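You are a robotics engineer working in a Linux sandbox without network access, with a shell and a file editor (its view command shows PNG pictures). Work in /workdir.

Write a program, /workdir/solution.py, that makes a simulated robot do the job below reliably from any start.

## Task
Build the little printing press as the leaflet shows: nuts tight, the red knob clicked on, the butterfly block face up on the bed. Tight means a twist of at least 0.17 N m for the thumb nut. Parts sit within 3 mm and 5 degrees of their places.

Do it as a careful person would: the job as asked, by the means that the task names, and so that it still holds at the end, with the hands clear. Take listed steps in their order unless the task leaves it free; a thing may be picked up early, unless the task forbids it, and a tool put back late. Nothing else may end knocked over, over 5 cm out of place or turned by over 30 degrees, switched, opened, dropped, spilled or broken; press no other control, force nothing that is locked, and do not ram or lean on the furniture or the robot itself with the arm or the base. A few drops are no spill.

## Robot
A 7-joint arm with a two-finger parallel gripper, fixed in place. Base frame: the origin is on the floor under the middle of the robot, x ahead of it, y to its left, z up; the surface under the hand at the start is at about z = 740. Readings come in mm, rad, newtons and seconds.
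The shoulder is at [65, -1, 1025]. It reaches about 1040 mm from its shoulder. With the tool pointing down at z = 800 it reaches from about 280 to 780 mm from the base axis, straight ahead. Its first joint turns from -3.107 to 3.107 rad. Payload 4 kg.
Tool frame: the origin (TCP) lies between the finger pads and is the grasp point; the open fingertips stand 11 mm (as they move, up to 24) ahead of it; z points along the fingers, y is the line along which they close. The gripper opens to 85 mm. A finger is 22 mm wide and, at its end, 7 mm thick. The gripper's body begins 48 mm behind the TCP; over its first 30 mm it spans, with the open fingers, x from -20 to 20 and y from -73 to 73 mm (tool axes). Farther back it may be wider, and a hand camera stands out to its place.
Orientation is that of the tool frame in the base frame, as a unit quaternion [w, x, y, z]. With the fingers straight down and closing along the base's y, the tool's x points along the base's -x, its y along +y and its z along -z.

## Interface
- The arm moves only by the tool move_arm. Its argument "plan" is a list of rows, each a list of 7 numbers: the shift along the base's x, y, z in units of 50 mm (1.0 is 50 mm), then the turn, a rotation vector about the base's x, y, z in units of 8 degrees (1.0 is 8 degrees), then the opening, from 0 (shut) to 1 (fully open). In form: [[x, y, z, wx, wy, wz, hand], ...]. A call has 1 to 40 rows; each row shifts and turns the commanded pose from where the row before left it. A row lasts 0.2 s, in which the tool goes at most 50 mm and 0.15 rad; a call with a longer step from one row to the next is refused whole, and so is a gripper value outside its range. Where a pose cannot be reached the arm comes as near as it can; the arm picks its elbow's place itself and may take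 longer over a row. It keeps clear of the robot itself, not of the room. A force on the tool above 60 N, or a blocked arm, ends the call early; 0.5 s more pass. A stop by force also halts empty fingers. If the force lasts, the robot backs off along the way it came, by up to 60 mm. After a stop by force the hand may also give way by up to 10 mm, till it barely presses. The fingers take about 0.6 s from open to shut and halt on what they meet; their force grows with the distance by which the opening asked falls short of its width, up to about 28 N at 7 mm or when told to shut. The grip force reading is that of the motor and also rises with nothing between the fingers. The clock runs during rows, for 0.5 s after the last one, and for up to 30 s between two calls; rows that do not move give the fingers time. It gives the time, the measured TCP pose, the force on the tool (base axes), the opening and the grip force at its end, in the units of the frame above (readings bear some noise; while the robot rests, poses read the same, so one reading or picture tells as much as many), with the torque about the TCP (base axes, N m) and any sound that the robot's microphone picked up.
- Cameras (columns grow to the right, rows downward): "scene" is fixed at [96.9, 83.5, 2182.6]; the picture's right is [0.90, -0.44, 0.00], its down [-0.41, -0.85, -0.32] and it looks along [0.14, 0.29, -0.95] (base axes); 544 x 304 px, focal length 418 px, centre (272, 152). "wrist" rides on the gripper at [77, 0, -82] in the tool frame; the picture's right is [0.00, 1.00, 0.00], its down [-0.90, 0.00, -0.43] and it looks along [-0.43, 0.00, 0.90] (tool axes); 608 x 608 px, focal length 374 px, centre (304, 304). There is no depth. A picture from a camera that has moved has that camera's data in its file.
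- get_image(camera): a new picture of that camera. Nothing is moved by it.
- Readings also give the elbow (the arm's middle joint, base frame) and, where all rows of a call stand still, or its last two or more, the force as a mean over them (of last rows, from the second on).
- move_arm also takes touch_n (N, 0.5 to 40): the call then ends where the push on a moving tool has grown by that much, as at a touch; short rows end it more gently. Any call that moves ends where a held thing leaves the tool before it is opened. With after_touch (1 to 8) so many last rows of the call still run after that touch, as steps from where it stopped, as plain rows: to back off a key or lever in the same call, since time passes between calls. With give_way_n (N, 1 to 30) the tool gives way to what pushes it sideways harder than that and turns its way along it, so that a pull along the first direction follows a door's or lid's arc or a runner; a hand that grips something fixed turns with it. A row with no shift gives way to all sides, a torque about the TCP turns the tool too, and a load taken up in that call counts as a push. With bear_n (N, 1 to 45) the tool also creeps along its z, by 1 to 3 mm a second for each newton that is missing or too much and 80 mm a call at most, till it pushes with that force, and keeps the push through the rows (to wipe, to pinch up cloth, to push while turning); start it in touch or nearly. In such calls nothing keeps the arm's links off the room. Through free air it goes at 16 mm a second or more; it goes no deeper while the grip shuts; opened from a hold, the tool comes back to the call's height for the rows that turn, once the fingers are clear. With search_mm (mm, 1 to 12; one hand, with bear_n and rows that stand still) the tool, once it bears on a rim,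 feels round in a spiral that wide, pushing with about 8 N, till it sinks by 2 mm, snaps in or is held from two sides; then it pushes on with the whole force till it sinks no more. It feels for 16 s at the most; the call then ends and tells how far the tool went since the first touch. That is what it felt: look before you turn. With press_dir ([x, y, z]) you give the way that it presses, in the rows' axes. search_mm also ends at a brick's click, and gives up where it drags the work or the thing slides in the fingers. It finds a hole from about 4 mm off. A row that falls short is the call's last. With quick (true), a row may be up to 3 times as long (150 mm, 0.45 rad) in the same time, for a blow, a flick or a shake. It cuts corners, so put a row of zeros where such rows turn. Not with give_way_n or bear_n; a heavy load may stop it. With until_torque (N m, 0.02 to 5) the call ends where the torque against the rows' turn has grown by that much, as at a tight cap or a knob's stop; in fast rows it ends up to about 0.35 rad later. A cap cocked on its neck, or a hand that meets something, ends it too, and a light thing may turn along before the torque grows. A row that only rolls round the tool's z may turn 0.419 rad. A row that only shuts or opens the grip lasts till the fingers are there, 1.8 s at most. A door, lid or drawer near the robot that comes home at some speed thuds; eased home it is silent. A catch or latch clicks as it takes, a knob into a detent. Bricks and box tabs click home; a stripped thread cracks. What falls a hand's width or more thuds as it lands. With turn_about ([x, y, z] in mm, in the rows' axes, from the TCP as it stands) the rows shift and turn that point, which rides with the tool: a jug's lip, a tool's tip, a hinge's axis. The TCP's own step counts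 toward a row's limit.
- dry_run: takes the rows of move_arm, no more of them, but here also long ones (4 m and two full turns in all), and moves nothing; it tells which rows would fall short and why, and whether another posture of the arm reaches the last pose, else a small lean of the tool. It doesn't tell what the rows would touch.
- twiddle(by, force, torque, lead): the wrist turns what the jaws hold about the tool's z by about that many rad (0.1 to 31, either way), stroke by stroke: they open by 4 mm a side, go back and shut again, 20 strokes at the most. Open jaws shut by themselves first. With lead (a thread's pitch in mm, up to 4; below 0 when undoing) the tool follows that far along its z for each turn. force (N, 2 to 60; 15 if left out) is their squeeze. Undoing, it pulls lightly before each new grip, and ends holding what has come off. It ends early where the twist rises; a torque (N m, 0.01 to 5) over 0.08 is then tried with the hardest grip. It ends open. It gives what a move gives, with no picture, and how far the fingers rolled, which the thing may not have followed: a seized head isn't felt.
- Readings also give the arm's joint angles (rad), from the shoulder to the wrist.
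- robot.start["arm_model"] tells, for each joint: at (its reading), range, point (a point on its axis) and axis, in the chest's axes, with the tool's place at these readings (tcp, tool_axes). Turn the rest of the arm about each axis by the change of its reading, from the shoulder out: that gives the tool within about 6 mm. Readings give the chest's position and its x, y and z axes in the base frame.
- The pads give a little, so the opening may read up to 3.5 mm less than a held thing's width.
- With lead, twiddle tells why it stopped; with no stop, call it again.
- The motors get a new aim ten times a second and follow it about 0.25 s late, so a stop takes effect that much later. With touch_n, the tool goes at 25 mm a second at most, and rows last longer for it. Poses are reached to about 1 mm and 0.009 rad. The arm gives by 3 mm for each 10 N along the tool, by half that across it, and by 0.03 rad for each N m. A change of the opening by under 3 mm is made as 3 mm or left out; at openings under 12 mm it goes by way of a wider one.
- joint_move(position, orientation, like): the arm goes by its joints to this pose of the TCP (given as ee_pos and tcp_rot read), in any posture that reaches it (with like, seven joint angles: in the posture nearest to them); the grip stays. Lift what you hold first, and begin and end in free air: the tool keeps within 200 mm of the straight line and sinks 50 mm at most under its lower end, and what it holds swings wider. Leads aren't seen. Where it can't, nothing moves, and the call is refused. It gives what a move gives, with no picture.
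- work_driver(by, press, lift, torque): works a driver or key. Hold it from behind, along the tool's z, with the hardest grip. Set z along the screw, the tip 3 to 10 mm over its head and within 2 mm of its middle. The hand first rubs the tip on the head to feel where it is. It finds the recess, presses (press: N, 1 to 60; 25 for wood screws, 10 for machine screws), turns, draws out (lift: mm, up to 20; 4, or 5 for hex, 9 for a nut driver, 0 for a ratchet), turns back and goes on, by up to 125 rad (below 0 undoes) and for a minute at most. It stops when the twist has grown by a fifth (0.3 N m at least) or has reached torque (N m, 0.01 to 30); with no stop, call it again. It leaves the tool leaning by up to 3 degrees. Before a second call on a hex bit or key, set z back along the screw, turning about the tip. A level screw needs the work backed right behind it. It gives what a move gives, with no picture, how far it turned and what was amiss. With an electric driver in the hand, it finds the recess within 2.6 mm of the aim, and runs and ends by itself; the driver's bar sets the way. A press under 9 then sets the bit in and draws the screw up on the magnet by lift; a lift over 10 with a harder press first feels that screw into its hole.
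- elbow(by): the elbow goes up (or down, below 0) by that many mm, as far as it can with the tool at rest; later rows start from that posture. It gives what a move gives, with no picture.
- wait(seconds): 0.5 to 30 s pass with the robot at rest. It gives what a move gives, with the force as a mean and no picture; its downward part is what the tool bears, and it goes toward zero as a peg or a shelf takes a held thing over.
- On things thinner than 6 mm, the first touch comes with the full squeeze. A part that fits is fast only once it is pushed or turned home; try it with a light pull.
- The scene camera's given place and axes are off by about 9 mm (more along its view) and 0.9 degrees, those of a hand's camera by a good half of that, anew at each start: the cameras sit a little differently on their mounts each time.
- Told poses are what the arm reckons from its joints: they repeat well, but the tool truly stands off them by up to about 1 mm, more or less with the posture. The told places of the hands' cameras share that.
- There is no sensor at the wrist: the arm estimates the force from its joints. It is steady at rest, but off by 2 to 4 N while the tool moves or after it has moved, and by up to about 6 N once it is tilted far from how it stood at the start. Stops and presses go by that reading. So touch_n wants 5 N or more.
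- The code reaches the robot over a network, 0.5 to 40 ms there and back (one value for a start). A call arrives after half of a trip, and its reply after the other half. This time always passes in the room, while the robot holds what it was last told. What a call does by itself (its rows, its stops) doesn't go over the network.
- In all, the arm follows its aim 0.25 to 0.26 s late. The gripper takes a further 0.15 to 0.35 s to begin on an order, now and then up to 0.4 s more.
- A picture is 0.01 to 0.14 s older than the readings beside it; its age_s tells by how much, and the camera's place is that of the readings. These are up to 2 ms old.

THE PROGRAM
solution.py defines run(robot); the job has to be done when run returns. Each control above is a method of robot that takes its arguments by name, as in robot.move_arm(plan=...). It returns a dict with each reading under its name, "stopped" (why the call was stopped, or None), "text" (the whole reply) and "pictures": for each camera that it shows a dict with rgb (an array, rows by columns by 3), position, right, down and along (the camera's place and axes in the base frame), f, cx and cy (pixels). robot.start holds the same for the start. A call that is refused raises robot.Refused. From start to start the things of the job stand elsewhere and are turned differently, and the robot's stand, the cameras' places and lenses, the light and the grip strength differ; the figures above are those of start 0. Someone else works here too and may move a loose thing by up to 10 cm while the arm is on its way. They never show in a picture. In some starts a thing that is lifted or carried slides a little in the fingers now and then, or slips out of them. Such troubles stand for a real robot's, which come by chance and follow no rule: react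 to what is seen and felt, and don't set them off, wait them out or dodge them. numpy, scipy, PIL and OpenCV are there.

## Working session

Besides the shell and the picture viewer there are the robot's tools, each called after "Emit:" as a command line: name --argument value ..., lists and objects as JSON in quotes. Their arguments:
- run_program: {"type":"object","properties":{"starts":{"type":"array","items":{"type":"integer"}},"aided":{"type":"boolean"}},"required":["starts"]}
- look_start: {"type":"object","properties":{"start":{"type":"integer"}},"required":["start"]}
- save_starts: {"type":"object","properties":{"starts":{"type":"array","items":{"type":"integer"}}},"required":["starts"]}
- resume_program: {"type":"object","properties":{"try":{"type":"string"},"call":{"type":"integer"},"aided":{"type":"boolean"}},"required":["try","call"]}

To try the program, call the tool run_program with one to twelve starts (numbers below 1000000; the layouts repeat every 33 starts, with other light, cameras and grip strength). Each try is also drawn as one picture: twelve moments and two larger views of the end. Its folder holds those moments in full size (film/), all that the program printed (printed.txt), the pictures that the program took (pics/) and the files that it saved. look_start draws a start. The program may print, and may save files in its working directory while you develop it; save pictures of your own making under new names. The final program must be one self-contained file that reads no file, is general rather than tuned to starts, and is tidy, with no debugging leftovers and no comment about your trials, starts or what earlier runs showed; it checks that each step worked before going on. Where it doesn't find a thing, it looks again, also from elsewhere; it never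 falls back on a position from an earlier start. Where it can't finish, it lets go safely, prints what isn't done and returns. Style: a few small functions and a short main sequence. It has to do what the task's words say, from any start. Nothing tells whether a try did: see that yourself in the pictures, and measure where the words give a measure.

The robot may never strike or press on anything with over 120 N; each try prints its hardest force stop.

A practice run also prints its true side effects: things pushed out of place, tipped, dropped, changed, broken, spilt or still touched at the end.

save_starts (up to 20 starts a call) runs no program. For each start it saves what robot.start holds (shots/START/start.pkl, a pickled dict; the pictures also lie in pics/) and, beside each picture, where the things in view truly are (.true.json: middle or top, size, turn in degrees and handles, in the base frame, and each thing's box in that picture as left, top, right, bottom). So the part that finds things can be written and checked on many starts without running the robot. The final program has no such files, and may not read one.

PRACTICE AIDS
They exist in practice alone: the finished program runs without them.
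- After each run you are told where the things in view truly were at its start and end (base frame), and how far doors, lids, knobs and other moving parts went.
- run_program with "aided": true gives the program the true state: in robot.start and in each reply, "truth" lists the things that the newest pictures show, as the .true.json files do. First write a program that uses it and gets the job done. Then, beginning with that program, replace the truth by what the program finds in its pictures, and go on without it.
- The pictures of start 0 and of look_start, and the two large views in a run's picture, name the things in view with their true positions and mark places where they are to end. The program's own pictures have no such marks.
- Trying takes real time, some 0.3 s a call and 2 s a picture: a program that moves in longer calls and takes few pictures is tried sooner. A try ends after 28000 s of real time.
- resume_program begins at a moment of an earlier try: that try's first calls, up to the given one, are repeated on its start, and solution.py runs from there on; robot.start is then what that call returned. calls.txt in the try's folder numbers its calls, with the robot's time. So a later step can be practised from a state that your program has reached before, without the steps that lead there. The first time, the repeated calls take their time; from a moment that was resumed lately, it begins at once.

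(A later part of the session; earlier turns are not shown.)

```bash
cd /workdir && ls && wc -l src/* && cat build.sh && cat src/10_geometry.py src/20_parts.py
```

```text
build.sh
dev
pics
runs
shots
solution.py
src
start0
tab.py
tab2.py
  151 src/10_geometry.py
  120 src/20_parts.py
  103 src/30_arm.py
  137 src/40_fit.py
  145 src/45_detect.py
  127 src/50_cell.py
  110 src/60_plan.py
  225 src/70_skills.py
 1118 total
#!/bin/bash
# build.sh [dev main file] [python assignments]  -> solution.py
cd /workdir
python - "$@" <<'PY'
import sys,glob
s="\n\n".join(open(f).read().strip("\n")+"\n" for f in sorted(glob.glob("src/*.py")))
if len(sys.argv)>1:
    s+=open("dev/hook.py").read()+"\nSTATE=None\nLAST=15\n"
    for a in sys.argv[2:]:
        if a.startswith("resume="):
            import pickle,base64
            folder,step=a[7:].split(":")
            st=[x for x in pickle.load(open(glob.glob(f"runs/{folder}*/log.pkl")[0],"rb"))["states"] if x["step"]==eval(step)][-1]
            print("resume at call",st["n"]); s+=f"STATE={base64.b64encode(pickle.dumps(st))!r}\n"
        else: s+=a+"\n"
    s+=open(sys.argv[1]).read()
open("solution.py","w").write(s)
PY
"""Builds the little printing press: finds each part with the hand camera, fits its model, and puts it in place."""
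from functools import cached_property, lru_cache
from itertools import islice, product

import cv2
import numpy as np
from numpy.linalg import inv, norm
from scipy.spatial import ConvexHull
from scipy.spatial.transform import Rotation

# ---------------------------------------------------------------- geometry (mm, degrees, 4 x 4 poses)

X, Y, Z = np.eye(3)


def unit(v):
    return v / np.maximum(norm(v, axis=-1, keepdims=True), 1e-9)


def pose(at=(0, 0, 0), turn=(0, 0, 0)):
    """A pose from a place and a rotation vector or a rotation matrix."""
    T = np.eye(4)
    T[:3, :3] = turn if np.ndim(turn) == 2 else cv2.Rodrigues(np.radians(np.array(turn, float)))[0]
    T[:3, 3] = at
    return T


def axes(at, y, z):
    return pose(at, np.array([np.cross(y, z), y, z]).T)


def apply(T, points):
    return np.asarray(points, float) @ T[:3, :3].T + T[:3, 3]


def rotvec(T):
    return Rotation.from_matrix(T[:3, :3]).as_rotvec(degrees=True)


def offset(A, B):
    """The shift and the turn that take pose A to pose B."""
    return np.r_[B[:3, 3] - A[:3, 3], rotvec(B @ inv(A))]


def nudge(T, step):
    return pose(T[:3, 3] + step[:3], pose(turn=step[3:])[:3, :3] @ T[:3, :3])


def heading(v):
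    return np.degrees(np.arctan2(v[1], v[0]))


def angle(a, b):
    return np.degrees(np.arctan2(norm(np.cross(a, b)), a @ b))


def swing(a, b):
    """The shortest turn that takes direction a to direction b."""
    return unit(np.cross(a, b) + 1e-7 * np.cross(a, (1, 2, 0))) * angle(a, b)


def box(x, y, z):
    """Corners of a box; each side is a (from, to) pair or a centred length."""
    return np.array(list(product(*[s if np.ndim(s) else (-s / 2, s / 2) for s in (x, y, z)])), float)


def ring(diameter, z, at=(0, 0), sides=32):
    a = np.arange(sides) * 2 * np.pi / sides
    return np.c_[at[0] + diameter / 2 * np.cos(a), at[1] + diameter / 2 * np.sin(a), np.full(sides, z)]


def rod(diameter, z0, z1, at=(0, 0), sides=32):
    return np.r_[ring(diameter, z0, at, sides), ring(diameter, z1, at, sides)]


def shaft(diameter, x0, x1):
    return rod(diameter, x0, x1)[:, ::-1]


class Shape:
    """A union of convex solids with closed lines drawn on them, and points along all its edges."""

    def __init__(self, solids, lines=(), spacing=2.0):
        self.solids, self.corners, self.planes = solids, np.concatenate(solids), []
        edges = [(a, b, n, n, 0) for line, n in lines for a, b in zip(line, np.roll(line, 1, 0))]
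        for corners in solids:
            hull = ConvexHull(corners)
            self.planes.append(np.unique(hull.equations.round(5) + 0.0, axis=0))
            for i, (face, others) in enumerate(zip(hull.simplices, hull.neighbors)):
                for k, j in enumerate(others):
                    m, n = hull.equations[[i, j], :3]
                    if i < j and m @ n < 0.9999:
                        edges.append((corners[face[k - 1]], corners[face[k - 2]], m, n, 1))
        rows = []
        for a, b, m, n, solid in edges:
            count = int(np.ceil(norm(b - a) / spacing))
            rows += [np.r_[a + (b - a) * (k + 0.5) / count, (b - a) / count, m, n, solid] for k in range(count)]
        points, steps, left, right, solid = np.split(np.array(rows), (3, 6, 9, 12), axis=1)
        drawn, corner = solid[:, 0] == 0, (left * right).sum(1) < 0.8
        filled = np.array([self.distance(points + 0.2 * unit(d)) < 0 for d in (left + right, left - right, right - left)])
        keep = drawn | ~filled.any(0) | (corner & (filled.sum(0) == 2) & ~filled[0])
        self.points, self.steps, self.left, self.right = points[keep], steps[keep], left[keep], right[keep]
        self.sharp = (drawn | corner)[keep]
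        sparse = points[np.unique((points / 3).round(), axis=0, return_index=True)[1]]
        self.probes = np.r_[self.corners, sparse, [corners.mean(0) for corners in solids]]
        self.low, self.high = self.corners.min(0), self.corners.max(0)

    def distance(self, points):
        return np.min([(points @ p[:, :3].T + p[:, 3]).max(1) for p in self.planes], axis=0)

    def crossings(self, points, rays):
        """For each solid, after how many of their lengths the rays from the points enter it and leave it."""
        for p in self.planes:
            slope = rays @ p[:, :3].T + 1e-9
            t = -(points @ p[:, :3].T + p[:, 3] + 0.15) / slope
            yield np.where(slope < 0, t, 0).max(1, initial=0), np.where(slope > 0, t, 1).min(1, initial=1)

    def hides(self, points, eye):
        return np.any([enter < leave for enter, leave in self.crossings(points, eye - points)], axis=0)

    def edges(self, eye):
        """Which edge points show from the eye."""
        a, b = (((eye - self.points) * n).sum(1) > 0 for n in (self.left, self.right))
        index = np.flatnonzero((a != b) | (self.sharp & a & b))
        return index[~self.hides(self.points[index], eye)]


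def clearance(shape, T, obstacles, enough=12.0):
    """The least gap between a shape and some (shape, pose) obstacles, counted up to `enough`."""
    gap = enough
    for other, U in obstacles:
        for a, b, M in ((shape, other, inv(U) @ T), (other, shape, inv(T) @ U)):
            points = apply(M, a.probes)
            points = points[((points > b.low - gap) & (points < b.high + gap)).all(1)]
            if len(points):
                gap = min(gap, b.distance(points).min())
    return gap




def relief(points, obstacles, ceiling=900.0):
    """The points, set down from the ceiling on whatever lies under them."""
    above = points.reshape(-1, 3) * (1, 1, 0) + Z * ceiling
    fall = np.ones(len(above))
    for shape, T in obstacles:
        corners = apply(T, shape.corners)
        near = ((above > corners.min(0)) & (above < corners.max(0)))[:, :2].all(1)
        for enter, leave in shape.crossings(apply(inv(T), above[near]), -ceiling * T[2, :3]):
            fall[near] = np.minimum(fall[near], np.where(enter < leave, enter, 1))
    return (above - ceiling * fall[:, None] * Z).reshape(points.shape)
# ---------------------------------------------------------------- the hand and the parts

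SIDES = (-1, 1)
TABLE_TOP, BOARD_TOP = 740.0, 749.0
MOUNT = pose((77, 0, -81.8), Rotation.from_matrix([[0, -0.9028, -0.43], [1, 0, 0], [0, -0.43, 0.9028]]).as_matrix())


def fingertip(opening):
    """How far the fingertips stand ahead of the TCP."""
    return np.sqrt(57.15 ** 2 - (opening / 2 - 4.9) ** 2) - 32


@lru_cache(None)
def jaws(opening):
    """The fingers and the palm: what the camera sees of the hand."""
    t, h = fingertip(opening), opening / 2
    finger = [box(22, (h, h + 7.5), (t - 38, t)), box(16, (h + 7, h + 13), (t - 45, t - 7)),
              box(28, (h, h + 13), (t - 52, t - 38)),
              np.r_[box(18, (h + 13, h + 31), (t - 58, t - 43)), box(18, (54, 70), (-96, -80))],
              np.r_[box(39, (h + 1, h + 12), (t - 56, t - 50)), box(39, (8, 18), (-86, -78))]]
    palm = np.r_[box(34, 30, (-49, -48)), box(34, 86, (-105, -75))]
    return Shape(finger + [solid * (1, -1, 1) for solid in finger] + [palm], spacing=50)


@lru_cache(None)
def hand(opening):
    return Shape(jaws(opening).solids + [rod(84, -320, -104, sides=8), box((-57, -30), 44, (-123, -83)),
                                         box((60, 105), 44, (-118, -78)), box((0, 80), 104, (-176, -147))], spacing=3)


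def grasp(point, closing, approach, width, depth):
    """The tool's pose with the fingertips `depth` past the point."""
    return axes(point + approach * (depth - fingertip(width)), closing, approach)


def leaning(towards, degrees):
    return np.sin(np.radians(degrees)) * towards - np.cos(np.radians(degrees)) * Z


def holes(diameter, height, places):
    return [(ring(diameter, s * height / 2, at), s * Z) for s in SIDES for at in places]


class Kind:
    """A kind of part. Its own z is up, as it sits in the press.

    grip, grasps: the width and the grasps that put it in place; pinches: (point, closing axis, width) for moving it;
    rests: directions that may point up; turns: axes of half turns that leave it as it was; axis: that of a round part;
    entry: the length of its way into its place.
    """

    def __init__(self, name, shape, colours, rests, grip=0, grasps=(), pinches=(), turns=(), axis=None, entry=0):
        self.name, self.shape, self.colours, self.grip, self.axis, self.entry = name, shape, colours, grip, axis, entry
        self.grasps = [g @ pose(turn=Z * a) for g in grasps for a in (0, 180)]
        self.pinches, self.rests = pinches, unit(np.array(rests, float))
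        self.turns = [np.eye(4)] + [pose(turn=t * 180) for t in turns]
        self.size = norm(shape.high - shape.low)


# Ranges of log(red / green), log(green / blue) and log(brightness), each counted from the colour of the board.
TEAL, NAVY = ((-2, -0.22), (-0.32, 0.1), (-4, 1)), ((-2, -0.22), (-2, -0.33), (-4, 1))
BLUE, RED = ((-2, -0.25), (-0.6, -0.2), (-4, 1)), ((0.3, 3), (-0.5, 0.15), (-4, 1))
BRASS, WHITE = ((-0.2, 0.32), (0.25, 3), (-4, 1)), ((-0.2, -0.05), (-0.4, -0.13), (-0.2, 1))
STEEL, BLACK = ((-0.2, -0.03), (-0.3, -0.06), (-1.3, -0.1)), ((-0.2, -0.03), (-0.3, -0.08), (-4, -0.45))

WING = [(0, 3), (4, 6.6), (10, 12), (16, 14.2), (19.2, 13.5), (19.9, 10.5), (16.6, 4.2), (11.6, 0), (10, -1.2),
        (12.4, -3), (13.2, -6.5), (11.7, -10.8), (7, -12.8), (3, -11.3), (0.8, -7)]
BUTTERFLY = np.array([(x, y, 5) for x, y in WING] + [(-x, y, 5) for x, y in WING[:0:-1]])
POSTS = [(44.5 * a, 25 * b) for a in SIDES for b in SIDES]
O, ROUND = np.zeros(3), [pose(turn=Z * a)[:3, 0] for a in range(0, 180, 15)]
PANELS = [(np.array([(x, y, 0), (x + 100.7, y, 0), (x + 100.7, y + 86, 0), (x, y + 86, 0)]), Z)
          for x, y in ((-201.4, 15), (-100.7, 101), (0, 15), (100.7, 101))]

TABLE = Shape([box(3000, 3000, (-100, -9))], spacing=500)
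BOARD = Shape([box(780, 330, (-9, 0))], spacing=4)
CRADLES = Shape([box((x - w, x + w), (-106, -62), (0, 19)) for x, w in ((206, 30), (-260, 30), (343, 10))], spacing=4)
LEAFLET = Shape([box(420, (6, 303), (-12, 0))], PANELS, spacing=6)
BASE = Kind("base", Shape([box(160, 170, (0, 15.7))] + [rod(5.8, 15.7, 129, at, 16) for at in POSTS]
                          + [box(72, (59.5 * s, 68.5 * s), (15.7, 56)) for s in SIDES]
                          + [box((30.3 * a, 36 * a), (59.5 * s, 68.5 * s), (56, 61)) for a in SIDES for s in SIDES],
                          spacing=2.5), [BLACK, STEEL], [Z], turns=[Z])
FRAME = Kind("side frame",
             Shape([box(23.6, 71.6, (-46.5, -41.5)), box(13.7, 15, (-41.5, -27.7))]
                   + [box(13.7, (7.5 * s, 35.8 * s), (-41.5, 46.5)) for s in SIDES], holes(7.4, 93, [(0, -25), (0, 25)])),
             [TEAL], [Z, (1, 0, -0.056), Y], 72, [grasp(Z * 46.5, Y, -Z, 72, 18)],
             [(Z * z, Y, 72) for z in (0, 25)] + [(Y * y + Z * z, X, 14) for y in (-22, 22) for z in (0, 25)]
             + [(Z * 36, X, 14)], [Z], entry=113)
DRIVE = Kind("drive roller", Shape([shaft(30, -35.5, 35.5), shaft(13.8, -54, -35.5), shaft(13.8, 35.5, 54),
                                    shaft(8.8, 54, 68.3)]),
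             [STEEL], [Z], 30, [grasp(O, Y, -Z, 30, 4.5)], [(O, Y, 30)], axis=X, entry=82)
BED = Kind("bed", Shape([box(57.6, 179.6, 8)], spacing=3), [WHITE], [Z], 58,
           [grasp(Y * 47.2 * s, X, leaning(-Y * s, 8), 58, 0.8) for s in SIDES], [(O, X, 58)], [X, Y, Z], entry=5)
ROLLER = Kind("top roller", Shape([shaft(29.6, -35.5, 35.5)] + [shaft(13.8, 35.5 * s, 54 * s) for s in SIDES]),
              [NAVY], [Z], 30, [grasp(O, Y, -Z, 30, 4.5)], [(O, Y, 30)], [Z], axis=X, entry=44)
BEARING = Kind("bearing block",
               Shape([box(12.8, 13.9, (-11, -0.7)), box(15.3, 13.9, (-0.7, 11))]
                     + [box((7.65 * s, 10.4 * s), 21.7, (-0.7, 11)) for s in SIDES], spacing=1.2),
               [BRASS], [Z, -Z, X, Y, (0.93, 0, 0.36), (0, 0.93, 0.36)], 21, [grasp(Z * 11, X, -Z, 21, 9)],
               [(Z * 4, X, 21), (Z * 4, Y, 22)], [Z], entry=22)
BAR = Kind("bridge bar", Shape([box(13.7, 71.8, 10)], holes(7.4, 10, [(0, -25), (0, 25)])),
           [RED], [Z, X, (0.37, 0, 0.93), (0, 0.18, 1)], 14, [grasp(O, X, -Z, 14, 3)],
           [(O, X, 14), (O, Y, 72), (O, Z, 10)], [X, Y, Z], entry=20)
NUT = Kind("thumb nut", Shape([rod(23, -6.5, 6.5)], holes(6.4, 13, [(0, 0)]), 1.5),
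           [BRASS], [Z, X, (0.55, 0, 0.84)], 23, [grasp(O, d, -Z, 23, 3.5) for d in ROUND],
           [(O, d, 23) for d in ROUND] + [(O, Z, 13)], [X], axis=Z, entry=10)
KNOB = Kind("knob", Shape([shaft(43, -8, 8), shaft(20, -13.2, -8)], [(ring(10.6, -13.2)[:, ::-1], -X)]),
            [RED], [Z, X, -X], 44, [grasp(O, Y, leaning(-X, a), 44, 6) for a in (25, 15, 35)],
            [(O, Y, 44), (Z * 13, X, 16)], axis=X, entry=14)
BLOCK = Kind("butterfly block", Shape([box(45.7, 45.7, 10)], [(BUTTERFLY, Z)]),
             [BLUE, BRASS], [Z, -Z], 46, [grasp(Y * -4, X, -Z, 46, 3), grasp(Y * -4, X, leaning(Y, 8), 46, 1.8)],
             [(O, X, 46), (O, Y, 46)])

# The leaflet's steps in their order: a kind and its place in the frame of the base.
STEPS = ([(FRAME, (44.5 * s, 0, 62.5)) for s in SIDES]
         + [(DRIVE, (0, 0, 41)), (BED, (0, 0, 60)), (ROLLER, (0, 0, 79))]
         + [(BEARING, (44.5 * s, 0, 97)) for s in SIDES] + [(BAR, (44.5 * s, 0, 114)) for s in SIDES]
         + [(NUT, (*POSTS[i], 125.5)) for i in (0, 3, 1, 2)]
         + [(KNOB, (68, 0, 41)), (BLOCK, (0, -55, 69))])
```

```bash
cd /workdir && cat src/30_arm.py src/40_fit.py
```

```text
# ---------------------------------------------------------------- the arm

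SHOULDER = np.array([60.0, 0.0, 1025.0])
UPPER_ARM, FOREARM, WRIST_TO_TCP = 420.8, 314.3, 309.5


class Trouble(Exception):
    pass


def bearing(point):
    return heading(point - SHOULDER)


def down(head, lean=0.0):
    """The tool pointing down with the camera's side towards `head`, the fingers leaning that way by `lean`."""
    return pose(turn=Z * head) @ pose(turn=X * 180) @ pose(turn=Y * lean)


def posture(T):
    """With the elbow up: the distance from shoulder to wrist, and the angles of the last three joints."""
    w = T[:3, 3] - WRIST_TO_TCP * T[:3, 2] - SHOULDER
    d, side = norm(w), unit(np.cross(Z, w))
    bend = np.arccos(np.clip((UPPER_ARM ** 2 + d ** 2 - FOREARM ** 2) / (2 * UPPER_ARM * d), -1, 1))
    forearm = unit(w - UPPER_ARM / d * (np.cos(bend) * w + np.sin(bend) * np.cross(w, side)))
    hinge = unit(np.cross(forearm, T[:3, 2]))
    return d, angle(hinge, side), angle(forearm, T[:3, 2]), heading((-hinge @ T[:3, 1], hinge @ T[:3, 0]))


def reachable(T):
    span, twist, flex, roll = posture(T)
    return 275 < span < 723.5 and twist < 100 and 15 < flex < 110 and abs(roll) < 160


def polar(T):
    """Bearing, radius, height, tilt and roll: a straight line in these keeps the last joint off its stop."""
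    local = pose(turn=-Z * bearing(T[:3, 3])) @ T
    tilt, roll = swing(-Z, local[:3, 2]), posture(T)[3]
    spin = heading((pose(turn=-tilt) @ local)[:3, 0])
    radius = norm((T[:3, 3] - SHOULDER)[:2])
    return np.r_[bearing(T[:3, 3]), radius, T[2, 3], tilt[:2], roll + (spin - roll + 180) % 360 - 180]


def arc(A, B):
    a, b = polar(A), polar(B)
    count = 1 + int(max(np.abs(b - a) / (4, 40, 40, 7, 7, 7)))
    return [pose((*SHOULDER[:2], 0), Z * c[0]) @ pose((c[1], 0, c[2]), (c[3], c[4], 0)) @ down(c[5])
            for c in np.linspace(a, b, count + 1)[1:]]


class Arm:
    """T is the tool's measured pose, aim the commanded one, from which the rows count."""

    def __init__(self, robot):
        self.robot, self.opening = robot, 85.0
        self.read(robot.start)
        self.aim = self.T

    def read(self, reply):
        self.reply = reply
        self.T = pose(reply["ee_pos"], Rotation.from_quat(np.roll(reply["tcp_rot"], -1)).as_matrix())
        return reply

    def follow(self, path, step=40.0, rest=0, **options):
        """Moves through the poses. Tells whether a touch that was asked for ended the move."""
        rows = []
        for B in path:
            d = offset(self.aim, B)
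            count = 1 + int(max(norm(d[:3]) / step, norm(d[3:]) / 8.4))
            rows += [d / count / (50, 50, 50, 8, 8, 8)] * count
            self.aim = B
        plan = [[*map(float, row), float(self.opening) / 85] for row in rows + [np.zeros(6)] * rest]
        for i in range(0, len(plan), 40):
            stopped = self.read(self.robot.move_arm(plan=plan[i:i + 40], **options))["stopped"]
            if stopped:
                break
        lag = offset(self.aim, self.T)
        short = norm(lag[:3]) > 5 or norm(lag[3:]) > 3
        if stopped or short:
            self.aim = self.T
        elif path and not options:
            self.aim = nudge(self.aim, lag / 4)
        if "as much as was asked" not in (stopped or "") and (stopped or short):
            raise Trouble(f"the arm didn't get to its aim ({stopped})")
        return bool(stopped)

    def shift(self, by, **options):
        return self.follow([pose(by) @ self.aim], **options)

    def grip(self, opening):
        self.opening = min(opening, 85)
        self.follow([], rest=3)
        return self.reply["opening"]

    def wound(self):
        """Whether the arm has got into a posture in which a joint may run into its stop."""
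        return abs(self.reply["joint angles"][2]) > 1.0 or abs(self.reply["joint angles"][4]) > 2.2

    def unwind(self, T):
        like = np.radians([bearing(T[:3, 3]), 20, 0, 85, 0, 80, posture(T)[3]])
        turn = np.roll(Rotation.from_matrix(T[:3, :3]).as_quat(), 1)
        self.read(self.robot.joint_move(position=T[:3, 3].tolist(), orientation=turn.tolist(), like=like.tolist()))
        self.aim = self.T
# ---------------------------------------------------------------- fitting shapes to pictures


def sample(image, uv):
    uv = uv.astype(np.float32)
    return cv2.remap(image, uv[..., 0], uv[..., 1], cv2.INTER_LINEAR, borderMode=cv2.BORDER_REPLICATE)


class View:
    """A picture, with the camera's pose put right by `skew`; `free` marks what the hand leaves clear."""

    def __init__(self, picture, skew=np.eye(4), opening=None):
        self.f, self.centre = picture["f"], np.array([picture["cx"], picture["cy"]]) - 0.5
        turn = Rotation.from_matrix(np.array([picture[k] for k in ("right", "down", "along")]).T)
        self.told = pose(picture["position"], turn.as_matrix())
        self.T, self.tool = self.told @ skew, self.told @ inv(MOUNT)
        self.image = cv2.GaussianBlur(picture["rgb"].astype(np.float32), (0, 0), 0.7)
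        self.covers = [] if opening is None else [(jaws(round(opening)), self.tool)]
        self.free = np.pad(self.beside(self.covers)[4:-4, 4:-4], 4)

    def beside(self, bodies):
        """Which pixels show none of the bodies."""
        clear = np.ones(self.image.shape[:2], np.uint8)
        for shape, T in bodies:
            for solid in shape.solids:
                cv2.fillConvexPoly(clear, cv2.convexHull(np.int32(self.pixels(apply(T, solid)).clip(-9999, 9999))), 0)
        return cv2.erode(clear, np.ones((11, 11)))

    @cached_property
    def strokes(self):
        """For eight directions, how much each pixel speaks for an edge that runs that way, or against it."""
        light = 20 + cv2.blur(self.image.mean(2), (9, 9))[..., None]
        gx, gy = (cv2.Sobel(self.image, -1, *d) / 8 / light for d in ((1, 0), (0, 1)))
        xx, xy, yy = (gx * gx).sum(2), (gx * gy).sum(2), (gy * gy).sum(2)
        maps = [np.maximum((yy - xx) * np.cos(a) - 2 * xy * np.sin(a), 0) ** 2 / (xx + yy + 1e-9) / (xx + yy + 0.06 ** 2)
                for a in np.arange(8) * np.pi / 4]
        return np.float32([(cv2.GaussianBlur(cv2.dilate(m, np.ones((3, 3))), (0, 0), 1) - 0.3) * self.free for m in maps])

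    def shows(self, points):
        return sample(self.free, self.pixels(points)) > 0

    def pixels(self, points):
        c = apply(inv(self.T), points)
        return self.centre + self.f * c[..., :2] / np.maximum(c[..., 2:], 1)

    def outline(self, shape, T, covers=()):
        """Which edge points of the shape show in this picture."""
        eye = self.T[:3, 3]
        index = shape.edges(apply(inv(T), eye))
        uv = self.pixels(apply(T, shape.points[index]))
        index = index[((uv > 5) & (uv < np.array(self.image.shape[1::-1]) - 6)).all(1)]
        for other, U in [*self.covers, *covers]:
            index = index[~other.hides(apply(inv(U) @ T, shape.points[index]), apply(inv(U), eye))]
        return index

    def match(self, points, steps, reach):
        """For edge points: their normals in the picture, the way to the real edge, its strength, their length."""
        uv = self.pixels(points)
        along = self.pixels(points + steps) - uv
        length, along = norm(along, axis=1), unit(along)
        normal = along[:, ::-1] * (1, -1)
        t = np.arange(-np.ceil(2 * reach) - 1.5, np.ceil(2 * reach) + 2, 0.5)
        line = uv[:, None] + t[:, None] * normal[:, None]
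        profile = sum(sample(self.image, line + k * along[:, None]) for k in (-1.5, 0, 1.5)) / 3
        g = norm(profile[:, 2:] - profile[:, :-2], axis=2) / (20 + profile.mean((1, 2)))[:, None]
        before, g, after, t = g[:, :-2], g[:, 1:-1], g[:, 2:], t[2:-2]
        strength = g ** 2 / (g ** 2 + 0.08 ** 2) * (g >= after) * (g > before)
        best = np.arange(len(g)), np.argmax(strength * g ** 0.25 * np.exp(-0.5 * (t / reach) ** 2), axis=1)
        fine = (before - after)[best] / np.minimum((before + after - 2 * g)[best], -1e-6)
        return normal, t[best[1]] + 0.25 * np.clip(fine, -1, 1), strength[best], np.minimum(length, 6)


def edge_equations(view, shape, T, index, reach, focus):
    """How the picture's edges would move with the shape (6 columns) and with the camera on its mount (6 more)."""
    points = apply(T, shape.points[index])
    normal, gap, strength, length = view.match(points, shape.steps[index] @ T[:3, :3].T, reach)
    if focus is not None:
        length *= 0.03 + 1 / (1 + (norm(points - focus, axis=1) / 35) ** 4)
    c = apply(inv(view.T), points)
    g = np.c_[normal, -(normal * c[:, :2]).sum(1) / c[:, 2]] * view.f / c[:, 2:]
    w = g @ view.T[:3, :3].T
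    return np.c_[w, np.radians(np.cross(points - T[:3, 3], w)), -g, -np.radians(np.cross(c, g)), gap, strength, length]


def fit(shape, T, views, spread, reaches=(5, 3, 2, 1.5, 1, 1), covers=(), frame=np.eye(4), prior=None, focus=None,
        mount=False):
    """Moves the shape onto the pictures' edges; gives its pose and the share of its edges that were found.

    `spread` is how far it may be from `prior` along and about the frame's axes. With `mount` the views are put right too.
    """
    prior = T if prior is None else prior
    into = np.kron(np.eye(2), frame[:3, :3].T) / np.array(spread)[:, None]
    stiff = np.diag(np.r_[np.zeros(6), np.full(6, 1 if mount else 1e12)])
    stiff[:6, :6] = into.T @ into
    for n, reach in enumerate(reaches):
        if n % 2 == 0:
            shown = [view.outline(shape, T, covers) for view in views]
        rows = [edge_equations(v, shape, T, index, reach, focus) for v, index in zip(views, shown) if len(index)]
        if not rows:
            return T, 0.0
        A, gap, strength, length = np.split(np.concatenate(rows), (12, 13, 14), axis=1)
        x, pull = np.zeros((12, 1)), stiff @ np.r_[offset(T, prior), np.zeros(6)][:, None]
        for _ in range(4):
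            w = strength * length / 4 / (1 + ((A @ x - gap) / (0.6 * reach)) ** 2)
            x = np.linalg.solve(A.T @ (A * w) + stiff, A.T @ (w * gap) + pull)
        T = nudge(T, x[:6, 0])
        for view in views if mount else ():
            view.T = view.T @ pose(x[6:9, 0], x[9:, 0])
    return T, float((strength * length * np.exp(-0.5 * (A @ x - gap) ** 2)).sum() / length.sum())




def scan(shape, poses, shifts, views, most=60):
    """How well the pictures' edges bear out each of the poses at each of the shifts."""
    score = np.zeros((len(poses), len(shifts)))
    for view in views:
        moves, (_, rows, columns) = np.float32(shifts @ view.T[:3, :3]).T[:, None], view.strokes.shape
        for row, T in zip(score, poses):
            index = shape.edges(apply(inv(T), view.T[:3, 3]))
            stride = 1 + len(index) // most
            points, steps = apply(T, shape.points[index[::stride]]), shape.steps[index[::stride]] @ T[:3, :3].T
            along = view.pixels(points + steps) - view.pixels(points)
            way = np.int32(np.round(heading(along.T) / 22.5))[:, None] % 8
            x, y, z = np.float32(apply(inv(view.T), points)).T[..., None] + moves
            u, v = (np.int32(np.clip(view.f * c / np.maximum(z, 1) + float(middle + 0.5), 0, size - 1))
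                    for c, middle, size in zip((x, y), view.centre, (columns, rows)))
            length = np.float32(stride * np.minimum(norm(along, axis=1), 12))
            row += length @ view.strokes.ravel()[(way * rows + v) * columns + u]
    return score / len(views)


def seek(shape, poses, shifts, views, spread, covers=(), most=60):
    """The best of the poses and shifts, fitted; and the share of its edges that were found."""
    score = scan(shape, poses, shifts, views, most)
    i, j = np.unravel_index(score.argmax(), score.shape)
    return fit(shape, pose(shifts[j]) @ poses[i], views, spread, (4, 3, 2, 1.5, 1, 1), covers)
```

```bash
cd /workdir && cat src/45_detect.py src/50_cell.py
```

```text
# ---------------------------------------------------------------- finding things in pictures

LOOSE, LEVEL = (5, 5, 3, 5, 5, 8), (5, 5, 0.01, 0.01, 0.01, 5)


class Thing:
    """A part and its pose; `place` is its pose in the frame of the base, once it is built in."""

    def __init__(self, kind, T, quality=1.0, merit=0.0):
        self.kind, self.T, self.quality, self.merit, self.place = kind, T, quality, merit, None


def grid(xs, ys, z):
    return np.stack([*np.meshgrid(xs, ys), np.full((len(ys), len(xs)), z)], -1)


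def lattice(x, y, step, levels=(0,)):
    return np.array(list(product(np.arange(-x, x + 0.1, step), np.arange(-y, y + 0.1, step), levels)))


def mosaic(views, maps, points):
    """The mean of the views' maps at these points, over the views that show them."""
    seen = [view.shows(points) for view in views]
    total = sum(sample(image, view.pixels(points)) * s for view, image, s in zip(views, maps, seen))
    return np.float32(total / np.maximum(sum(seen), 1)), np.float32(sum(seen) > 0)


def guess_board(views):
    """The board: a yellowish oblong on a grey ground, with its long side towards the robot."""
    warmth = [(v.image[..., 0] - v.image[..., 2]) / (v.image[..., 0] + v.image[..., 2] + 20) for v in views]
    around = np.pad(np.zeros((68, 158), np.float32), 5, constant_values=-1)
    inside = np.pad(np.ones((64, 154), np.float32), 7)
    found = []
    for yaw in np.arange(-180, 30, 1.5):
        points = apply(pose(turn=Z * yaw), grid(np.arange(-750, 750, 5), np.arange(130, 950, 5), BOARD_TOP))
        image, seen = mosaic(views, warmth, points)
        score = sum(cv2.matchTemplate(image.clip(0, 0.25), k, cv2.TM_CCORR)
                    / (cv2.matchTemplate(seen, abs(k), cv2.TM_CCORR) + 0.2 * abs(k).sum()) for k in (inside, around))
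        _, best, _, (i, j) = cv2.minMaxLoc(score)
        found.append((best, pose(points[j + 38:j + 40, i + 83:i + 85].mean((0, 1)), Z * yaw)))
    return max(found, key=lambda f: f[0])[1]


def find_board(guess, views):
    poses = [guess @ pose(turn=Z * a) for a in np.arange(-5, 5.1, 0.5)]
    return seek(BOARD, poses, lattice(54, 54, 3), views, LEVEL, most=200)[0]


def find_leaflet(board, views):
    """The leaflet leans on its stand behind the board."""
    poses = [board @ pose((0, 240, -9), Z * a) @ pose(turn=X * 61) for a in np.arange(-24, 24.1, 1)]
    return seek(LEAFLET, poses, lattice(141, 33, 3) @ board[:3, :3].T, views, (5, 5, 0.01, 0.3, 0.3, 2), most=300)[0]


def board_colour(board, views):
    points = apply(board, grid(np.arange(-370, 370, 10), np.arange(-150, 150, 10), 0))
    return np.median(np.concatenate([sample(v.image, v.pixels(points))[v.shows(points)] for v in views]), axis=0)


def painted(view, colour, wood):
    """Which pixels have the colour."""
    r, g, b = np.log((view.image + 8) / (wood + 8)).transpose(2, 0, 1)
    return np.float32(np.all([(low < c) & (c < high) for c, (low, high) in zip((r - g, g - b, (r + g + b) / 3), colour)], 0))


def spots(kind, colour, views, wood, area, known=()):
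    """The middles of the most marked patches of the colour in the area, a grid of points 2 mm apart."""
    points = area + Z * min(kind.shape.high[2], 25)
    image, _ = mosaic(views, [painted(view, colour, wood) * view.beside(known) for view in views], points)
    near, far = (cv2.GaussianBlur(image, (0, 0), kind.size / k, borderType=cv2.BORDER_REPLICATE) for k in (14, 5))
    blobs = near - far
    peaks = (blobs == cv2.dilate(blobs, np.ones((9, 9)))) & (blobs > 0.015)
    return points[peaks][np.argsort(-blobs[peaks])[:14]]


def supports(spot, reach, obstacles):
    """The heights at which a thing near the spot may lie or lean."""
    tops = np.unique(relief(spot + lattice(reach, reach, reach / 2), obstacles)[:, 2].round())[:3]
    return np.r_[tops, (tops[1:] + tops[:-1]) / 2]


def resting(kind, up, yaw, at):
    """The part's pose when it rests at this point with its direction `up` pointing up."""
    T = pose(turn=Z * yaw) @ pose(turn=swing(up, Z))
    return pose(at - Z * apply(T, kind.shape.corners)[:, 2].min()) @ T


def upright(kind, T):
    """The same part, described so that first its own z, then its x, points as far up as its symmetry allows."""
    T = max((T @ turn for turn in kind.turns), key=lambda U: U[2, :3] @ (0.5, 0.4, 1))
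    if kind.axis is X:
        return T @ pose(turn=X * heading(T[2, [2, 1]] * (1, -1)))
    return T @ pose(turn=Z * heading(T[2])) if kind.axis is Z else T


def sighting(kind, T, quality, views):
    merit = quality ** 2 * scan(kind.shape, [T], O[None], views, 999)[0, 0] * len(views) ** 0.5
    return Thing(kind, upright(kind, T), quality, merit)


def locate(kind, spot, views, ground, bodies):
    """For each way up that such a part may lie near the spot, its likeliest pose."""
    views = [view for view in views if view.shows(spot + box(16, 16, 0)[None]).all()]
    views = sorted(views, key=lambda view: norm(view.T[:3, 3] - spot)
                   + 999 * any(s.hides(apply(inv(T), [spot]), apply(inv(T), view.T[:3, 3]))[0] for s, T in bodies))[:4]
    reach = min(6 + kind.size / 5, 28)
    shifts = lattice(reach, reach, 2.3, supports(spot, min(kind.size / 3, 20), ground + bodies))
    for up in kind.rests if views else ():
        count = 1 if kind.axis is not None and abs(kind.axis @ up) > 0.99 else int(10 + 0.7 * kind.size)
        poses = [resting(kind, up, 360 * i / count, spot * (1, 1, 0)) for i in range(count)]
        yield sighting(kind, *seek(kind.shape, poses, shifts, views, LOOSE, bodies), views)


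def solids(things):
    return [(thing.kind.shape, thing.T) for thing in things]


def choose(sightings, wanted, bodies):
    """The best sightings of the wanted parts, of which no two overlap."""
    chosen = []
    for thing in sorted(sightings, key=lambda thing: -thing.merit):
        if (thing.quality > 0.45 and sum(t.kind is thing.kind for t in chosen) < wanted.count(thing.kind)
                and clearance(thing.kind.shape, thing.T, bodies + solids(chosen), 0) > -2.5):
            chosen.append(thing)
    return chosen


def find_parts(wanted, views, wood, area, ground, leaflet, known):
    """Tries the kinds of each colour at the patches of that colour, till all are clearly seen."""
    found = []
    for colour in (TEAL, NAVY, WHITE, RED, BLUE, STEEL, BRASS):
        missing = [k for i, k in enumerate(wanted)
                   if colour in k.colours and wanted[:i].count(k) >= sum(t.kind is k for t in found)]
        if not missing:
            continue
        alike = leaflet + solids(t for t in known + found if colour in t.kind.colours)
        bodies, sightings, chosen = solids(known + found), [], []
        for spot in spots(min(missing, key=lambda k: k.size), colour, views, wood, area, alike):
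            if all(shape.distance(apply(inv(T), [spot])) > 3 for shape, T in solids(found + chosen)):
                sightings += [t for kind in dict.fromkeys(missing) for t in locate(kind, spot, views, ground, bodies)]
                chosen = choose(sightings, missing, bodies)
            if sum(thing.quality > 0.6 and thing.merit > 35 for thing in chosen) == len(missing):
                break
        found += chosen
    return found
# ---------------------------------------------------------------- the work place

CRUISE = 897.0
CLOSE_IN = (14, 10, 8, 6, 4, 3, 2, 2, 1.5, 1, 1, 1)
ROUND_THE_BASE = ((260, -140, 0), (230, -90, -15), (300, -45, 20), (230, 0, -15), (300, 45, 20), (230, 90, -15), (260, 140, 0))


def viewpoint(target, distance, head, lean):
    """The tool's pose that shows the target in the part of the picture that the fingers leave free."""
    camera = down(head, lean) @ MOUNT
    return pose(target - apply(camera, distance * unit(np.array([0, -0.15, 1])))) @ down(head, lean)


class Cell:
    """The arm, its camera, and what is known of the things on the table."""

    def __init__(self, robot):
        self.robot, self.arm, self.skew = robot, Arm(robot), np.eye(4)
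        self.board, self.wood, self.base = None, None, None
        self.ground, self.leaflet, self.things = [], [], []
        self.held, self.hold = None, None

    def bodies(self, but=None):
        return solids(thing for thing in [self.base, *self.things] if thing and thing is not but)

    def loose(self):
        return [thing for thing in self.things if thing.place is None]

    def room(self, tool, opening, but=None, enough=12.0):
        return clearance(hand(round(opening)), tool, self.ground + self.leaflet + self.bodies(but), enough)

    def set_board(self, T):
        self.board, self.ground = T, [(shape, T) for shape in (TABLE, BOARD, CRADLES)]

    def set_base(self, T):
        for thing in self.things:
            if thing.place is not None:
                thing.T = T @ inv(self.base.T) @ thing.T
        self.base.T = T

    def raised(self, T, level=CRUISE):
        """The pose lifted till the hand and what it holds pass over everything, and drawn in to stay within reach."""
        points = hand(round(self.arm.reply["opening"])).corners
        if self.held:
            points = np.r_[points, apply(self.hold, self.held.kind.shape.corners)]
        T = pose(Z * max(0, level - apply(T, points)[:, 2].min())) @ T
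        while posture(T)[0] > 723.5:
            T = pose(-3 * unit((T[:3, 3] - SHOULDER) * (1, 1, 0))) @ T
        return T

    def travel(self, goal):
        """Up, over and slowly down."""
        arm, over = self.arm, self.raised(goal)
        if arm.wound():
            arm.follow([self.raised(arm.aim, CRUISE + 90)])
            arm.unwind(self.raised(goal, CRUISE + 90))
        up = self.raised(arm.aim)
        arm.follow([up] + arc(up, over), rest=2 * np.allclose(over, goal))
        if not np.allclose(over, goal):
            arm.follow([goal], step=13, rest=2)

    def snap(self):
        picture = self.robot.get_image(camera="wrist")["pictures"]["wrist"]
        return View(picture, self.skew, self.arm.reply["opening"])

    def look(self, target, distance, turn=0, lean=0):
        """A picture of the target, from as near the wished turn and lean as the arm gets."""
        choices = product(range(-90, 91, 15), range(-20, 51, 5), (0, 40, 80))
        for dt, dl, dd in sorted(choices, key=lambda d: abs(d[0]) + 2 * abs(d[1]) + d[2]):
            T = viewpoint(target, distance + dd, bearing(target) + turn + dt, lean + dl)
            if reachable(T) and self.room(T, 85, enough=20) >= 20:
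                self.travel(T)
                return self.snap()
        raise Trouble("a place can't be looked at")

    def sweep(self, turn=0):
        """Pictures of the whole board and the table round it."""
        row = range(-360, 361, 180)
        places = [(x, -100, 0) for x in row] + [(x, 110, 0) for x in row[::-1]]
        return [self.look(apply(self.board, at), 330, turn, 10) for at in places]

    def area(self):
        """Points on whatever a loose part may lie on."""
        points = apply(self.board, grid(np.arange(-500, 500, 2), np.arange(-204, 280, 2), 0))
        return relief(points, self.ground + solids(thing for thing in [self.base, *self.things] if thing))

    def find_base(self, views):
        seen = [thing for spot in spots(BASE, BLACK, views, self.wood, self.area()[20:190, 90:-90])[:3]
                for thing in locate(BASE, spot, views, self.ground[:2], [])]
        if max((thing.quality for thing in seen), default=0) < 0.35:
            raise Trouble("the base wasn't found")
        return max(seen, key=lambda thing: thing.merit)

    def explore(self):
        """Finds the board, the base and the leaflet, and how the camera sits on its mount."""
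        pictures = self.robot.start["pictures"]
        self.set_board(guess_board([View(pictures["scene"]), View(pictures["wrist"], opening=85)]))
        views = self.sweep()
        self.set_board(find_board(self.board, views))
        self.wood, self.leaflet = board_colour(self.board, views), [(LEAFLET, find_leaflet(self.board, views))]
        self.base = self.find_base(views)
        views += [self.look(apply(self.base.T, Z * 60), *how) for how in ROUND_THE_BASE]
        level = resting(BASE, Z, heading(self.base.T[:3, 0]), self.base.T[:3, 3] * (1, 1, 0) + Z * BOARD_TOP)
        self.base.T, quality = fit(BASE.shape, level, views, (20, 20, 0.01, 0.01, 0.01, 10), CLOSE_IN, mount=True)
        note("calibration", round(quality, 2))
        if quality < 0.55:
            raise Trouble("the base wasn't seen well")
        self.skew = inv(views[0].told) @ views[0].T
        self.set_board(find_board(self.board, views[:10]))
        self.leaflet = [(LEAFLET, find_leaflet(self.board, views[:10]))]
        return views

    def take_stock(self, views):
        """Finds the parts that are not yet built in."""
        self.things = [thing for thing in self.things if thing.place is not None]
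        wanted = [kind for kind, _ in STEPS[len(self.things):]]
        self.things += find_parts(wanted, views, self.wood, self.area(), self.ground, self.leaflet, [self.base] + self.things)
        note("found", len(self.things))

    def survey(self, turn):
        views = self.sweep(turn)
        T, quality = fit(BASE.shape, self.base.T, views, LEVEL, covers=self.bodies(self.base))
        if quality < 0.5:
            self.things, old = [thing for thing in self.things if thing.place is not None], self.base.T
            T = max((self.find_base(views).T @ turn for turn in BASE.turns), key=lambda U: U[:3, 0] @ old[:3, 0])
        self.set_base(T)
        self.take_stock(views)
```

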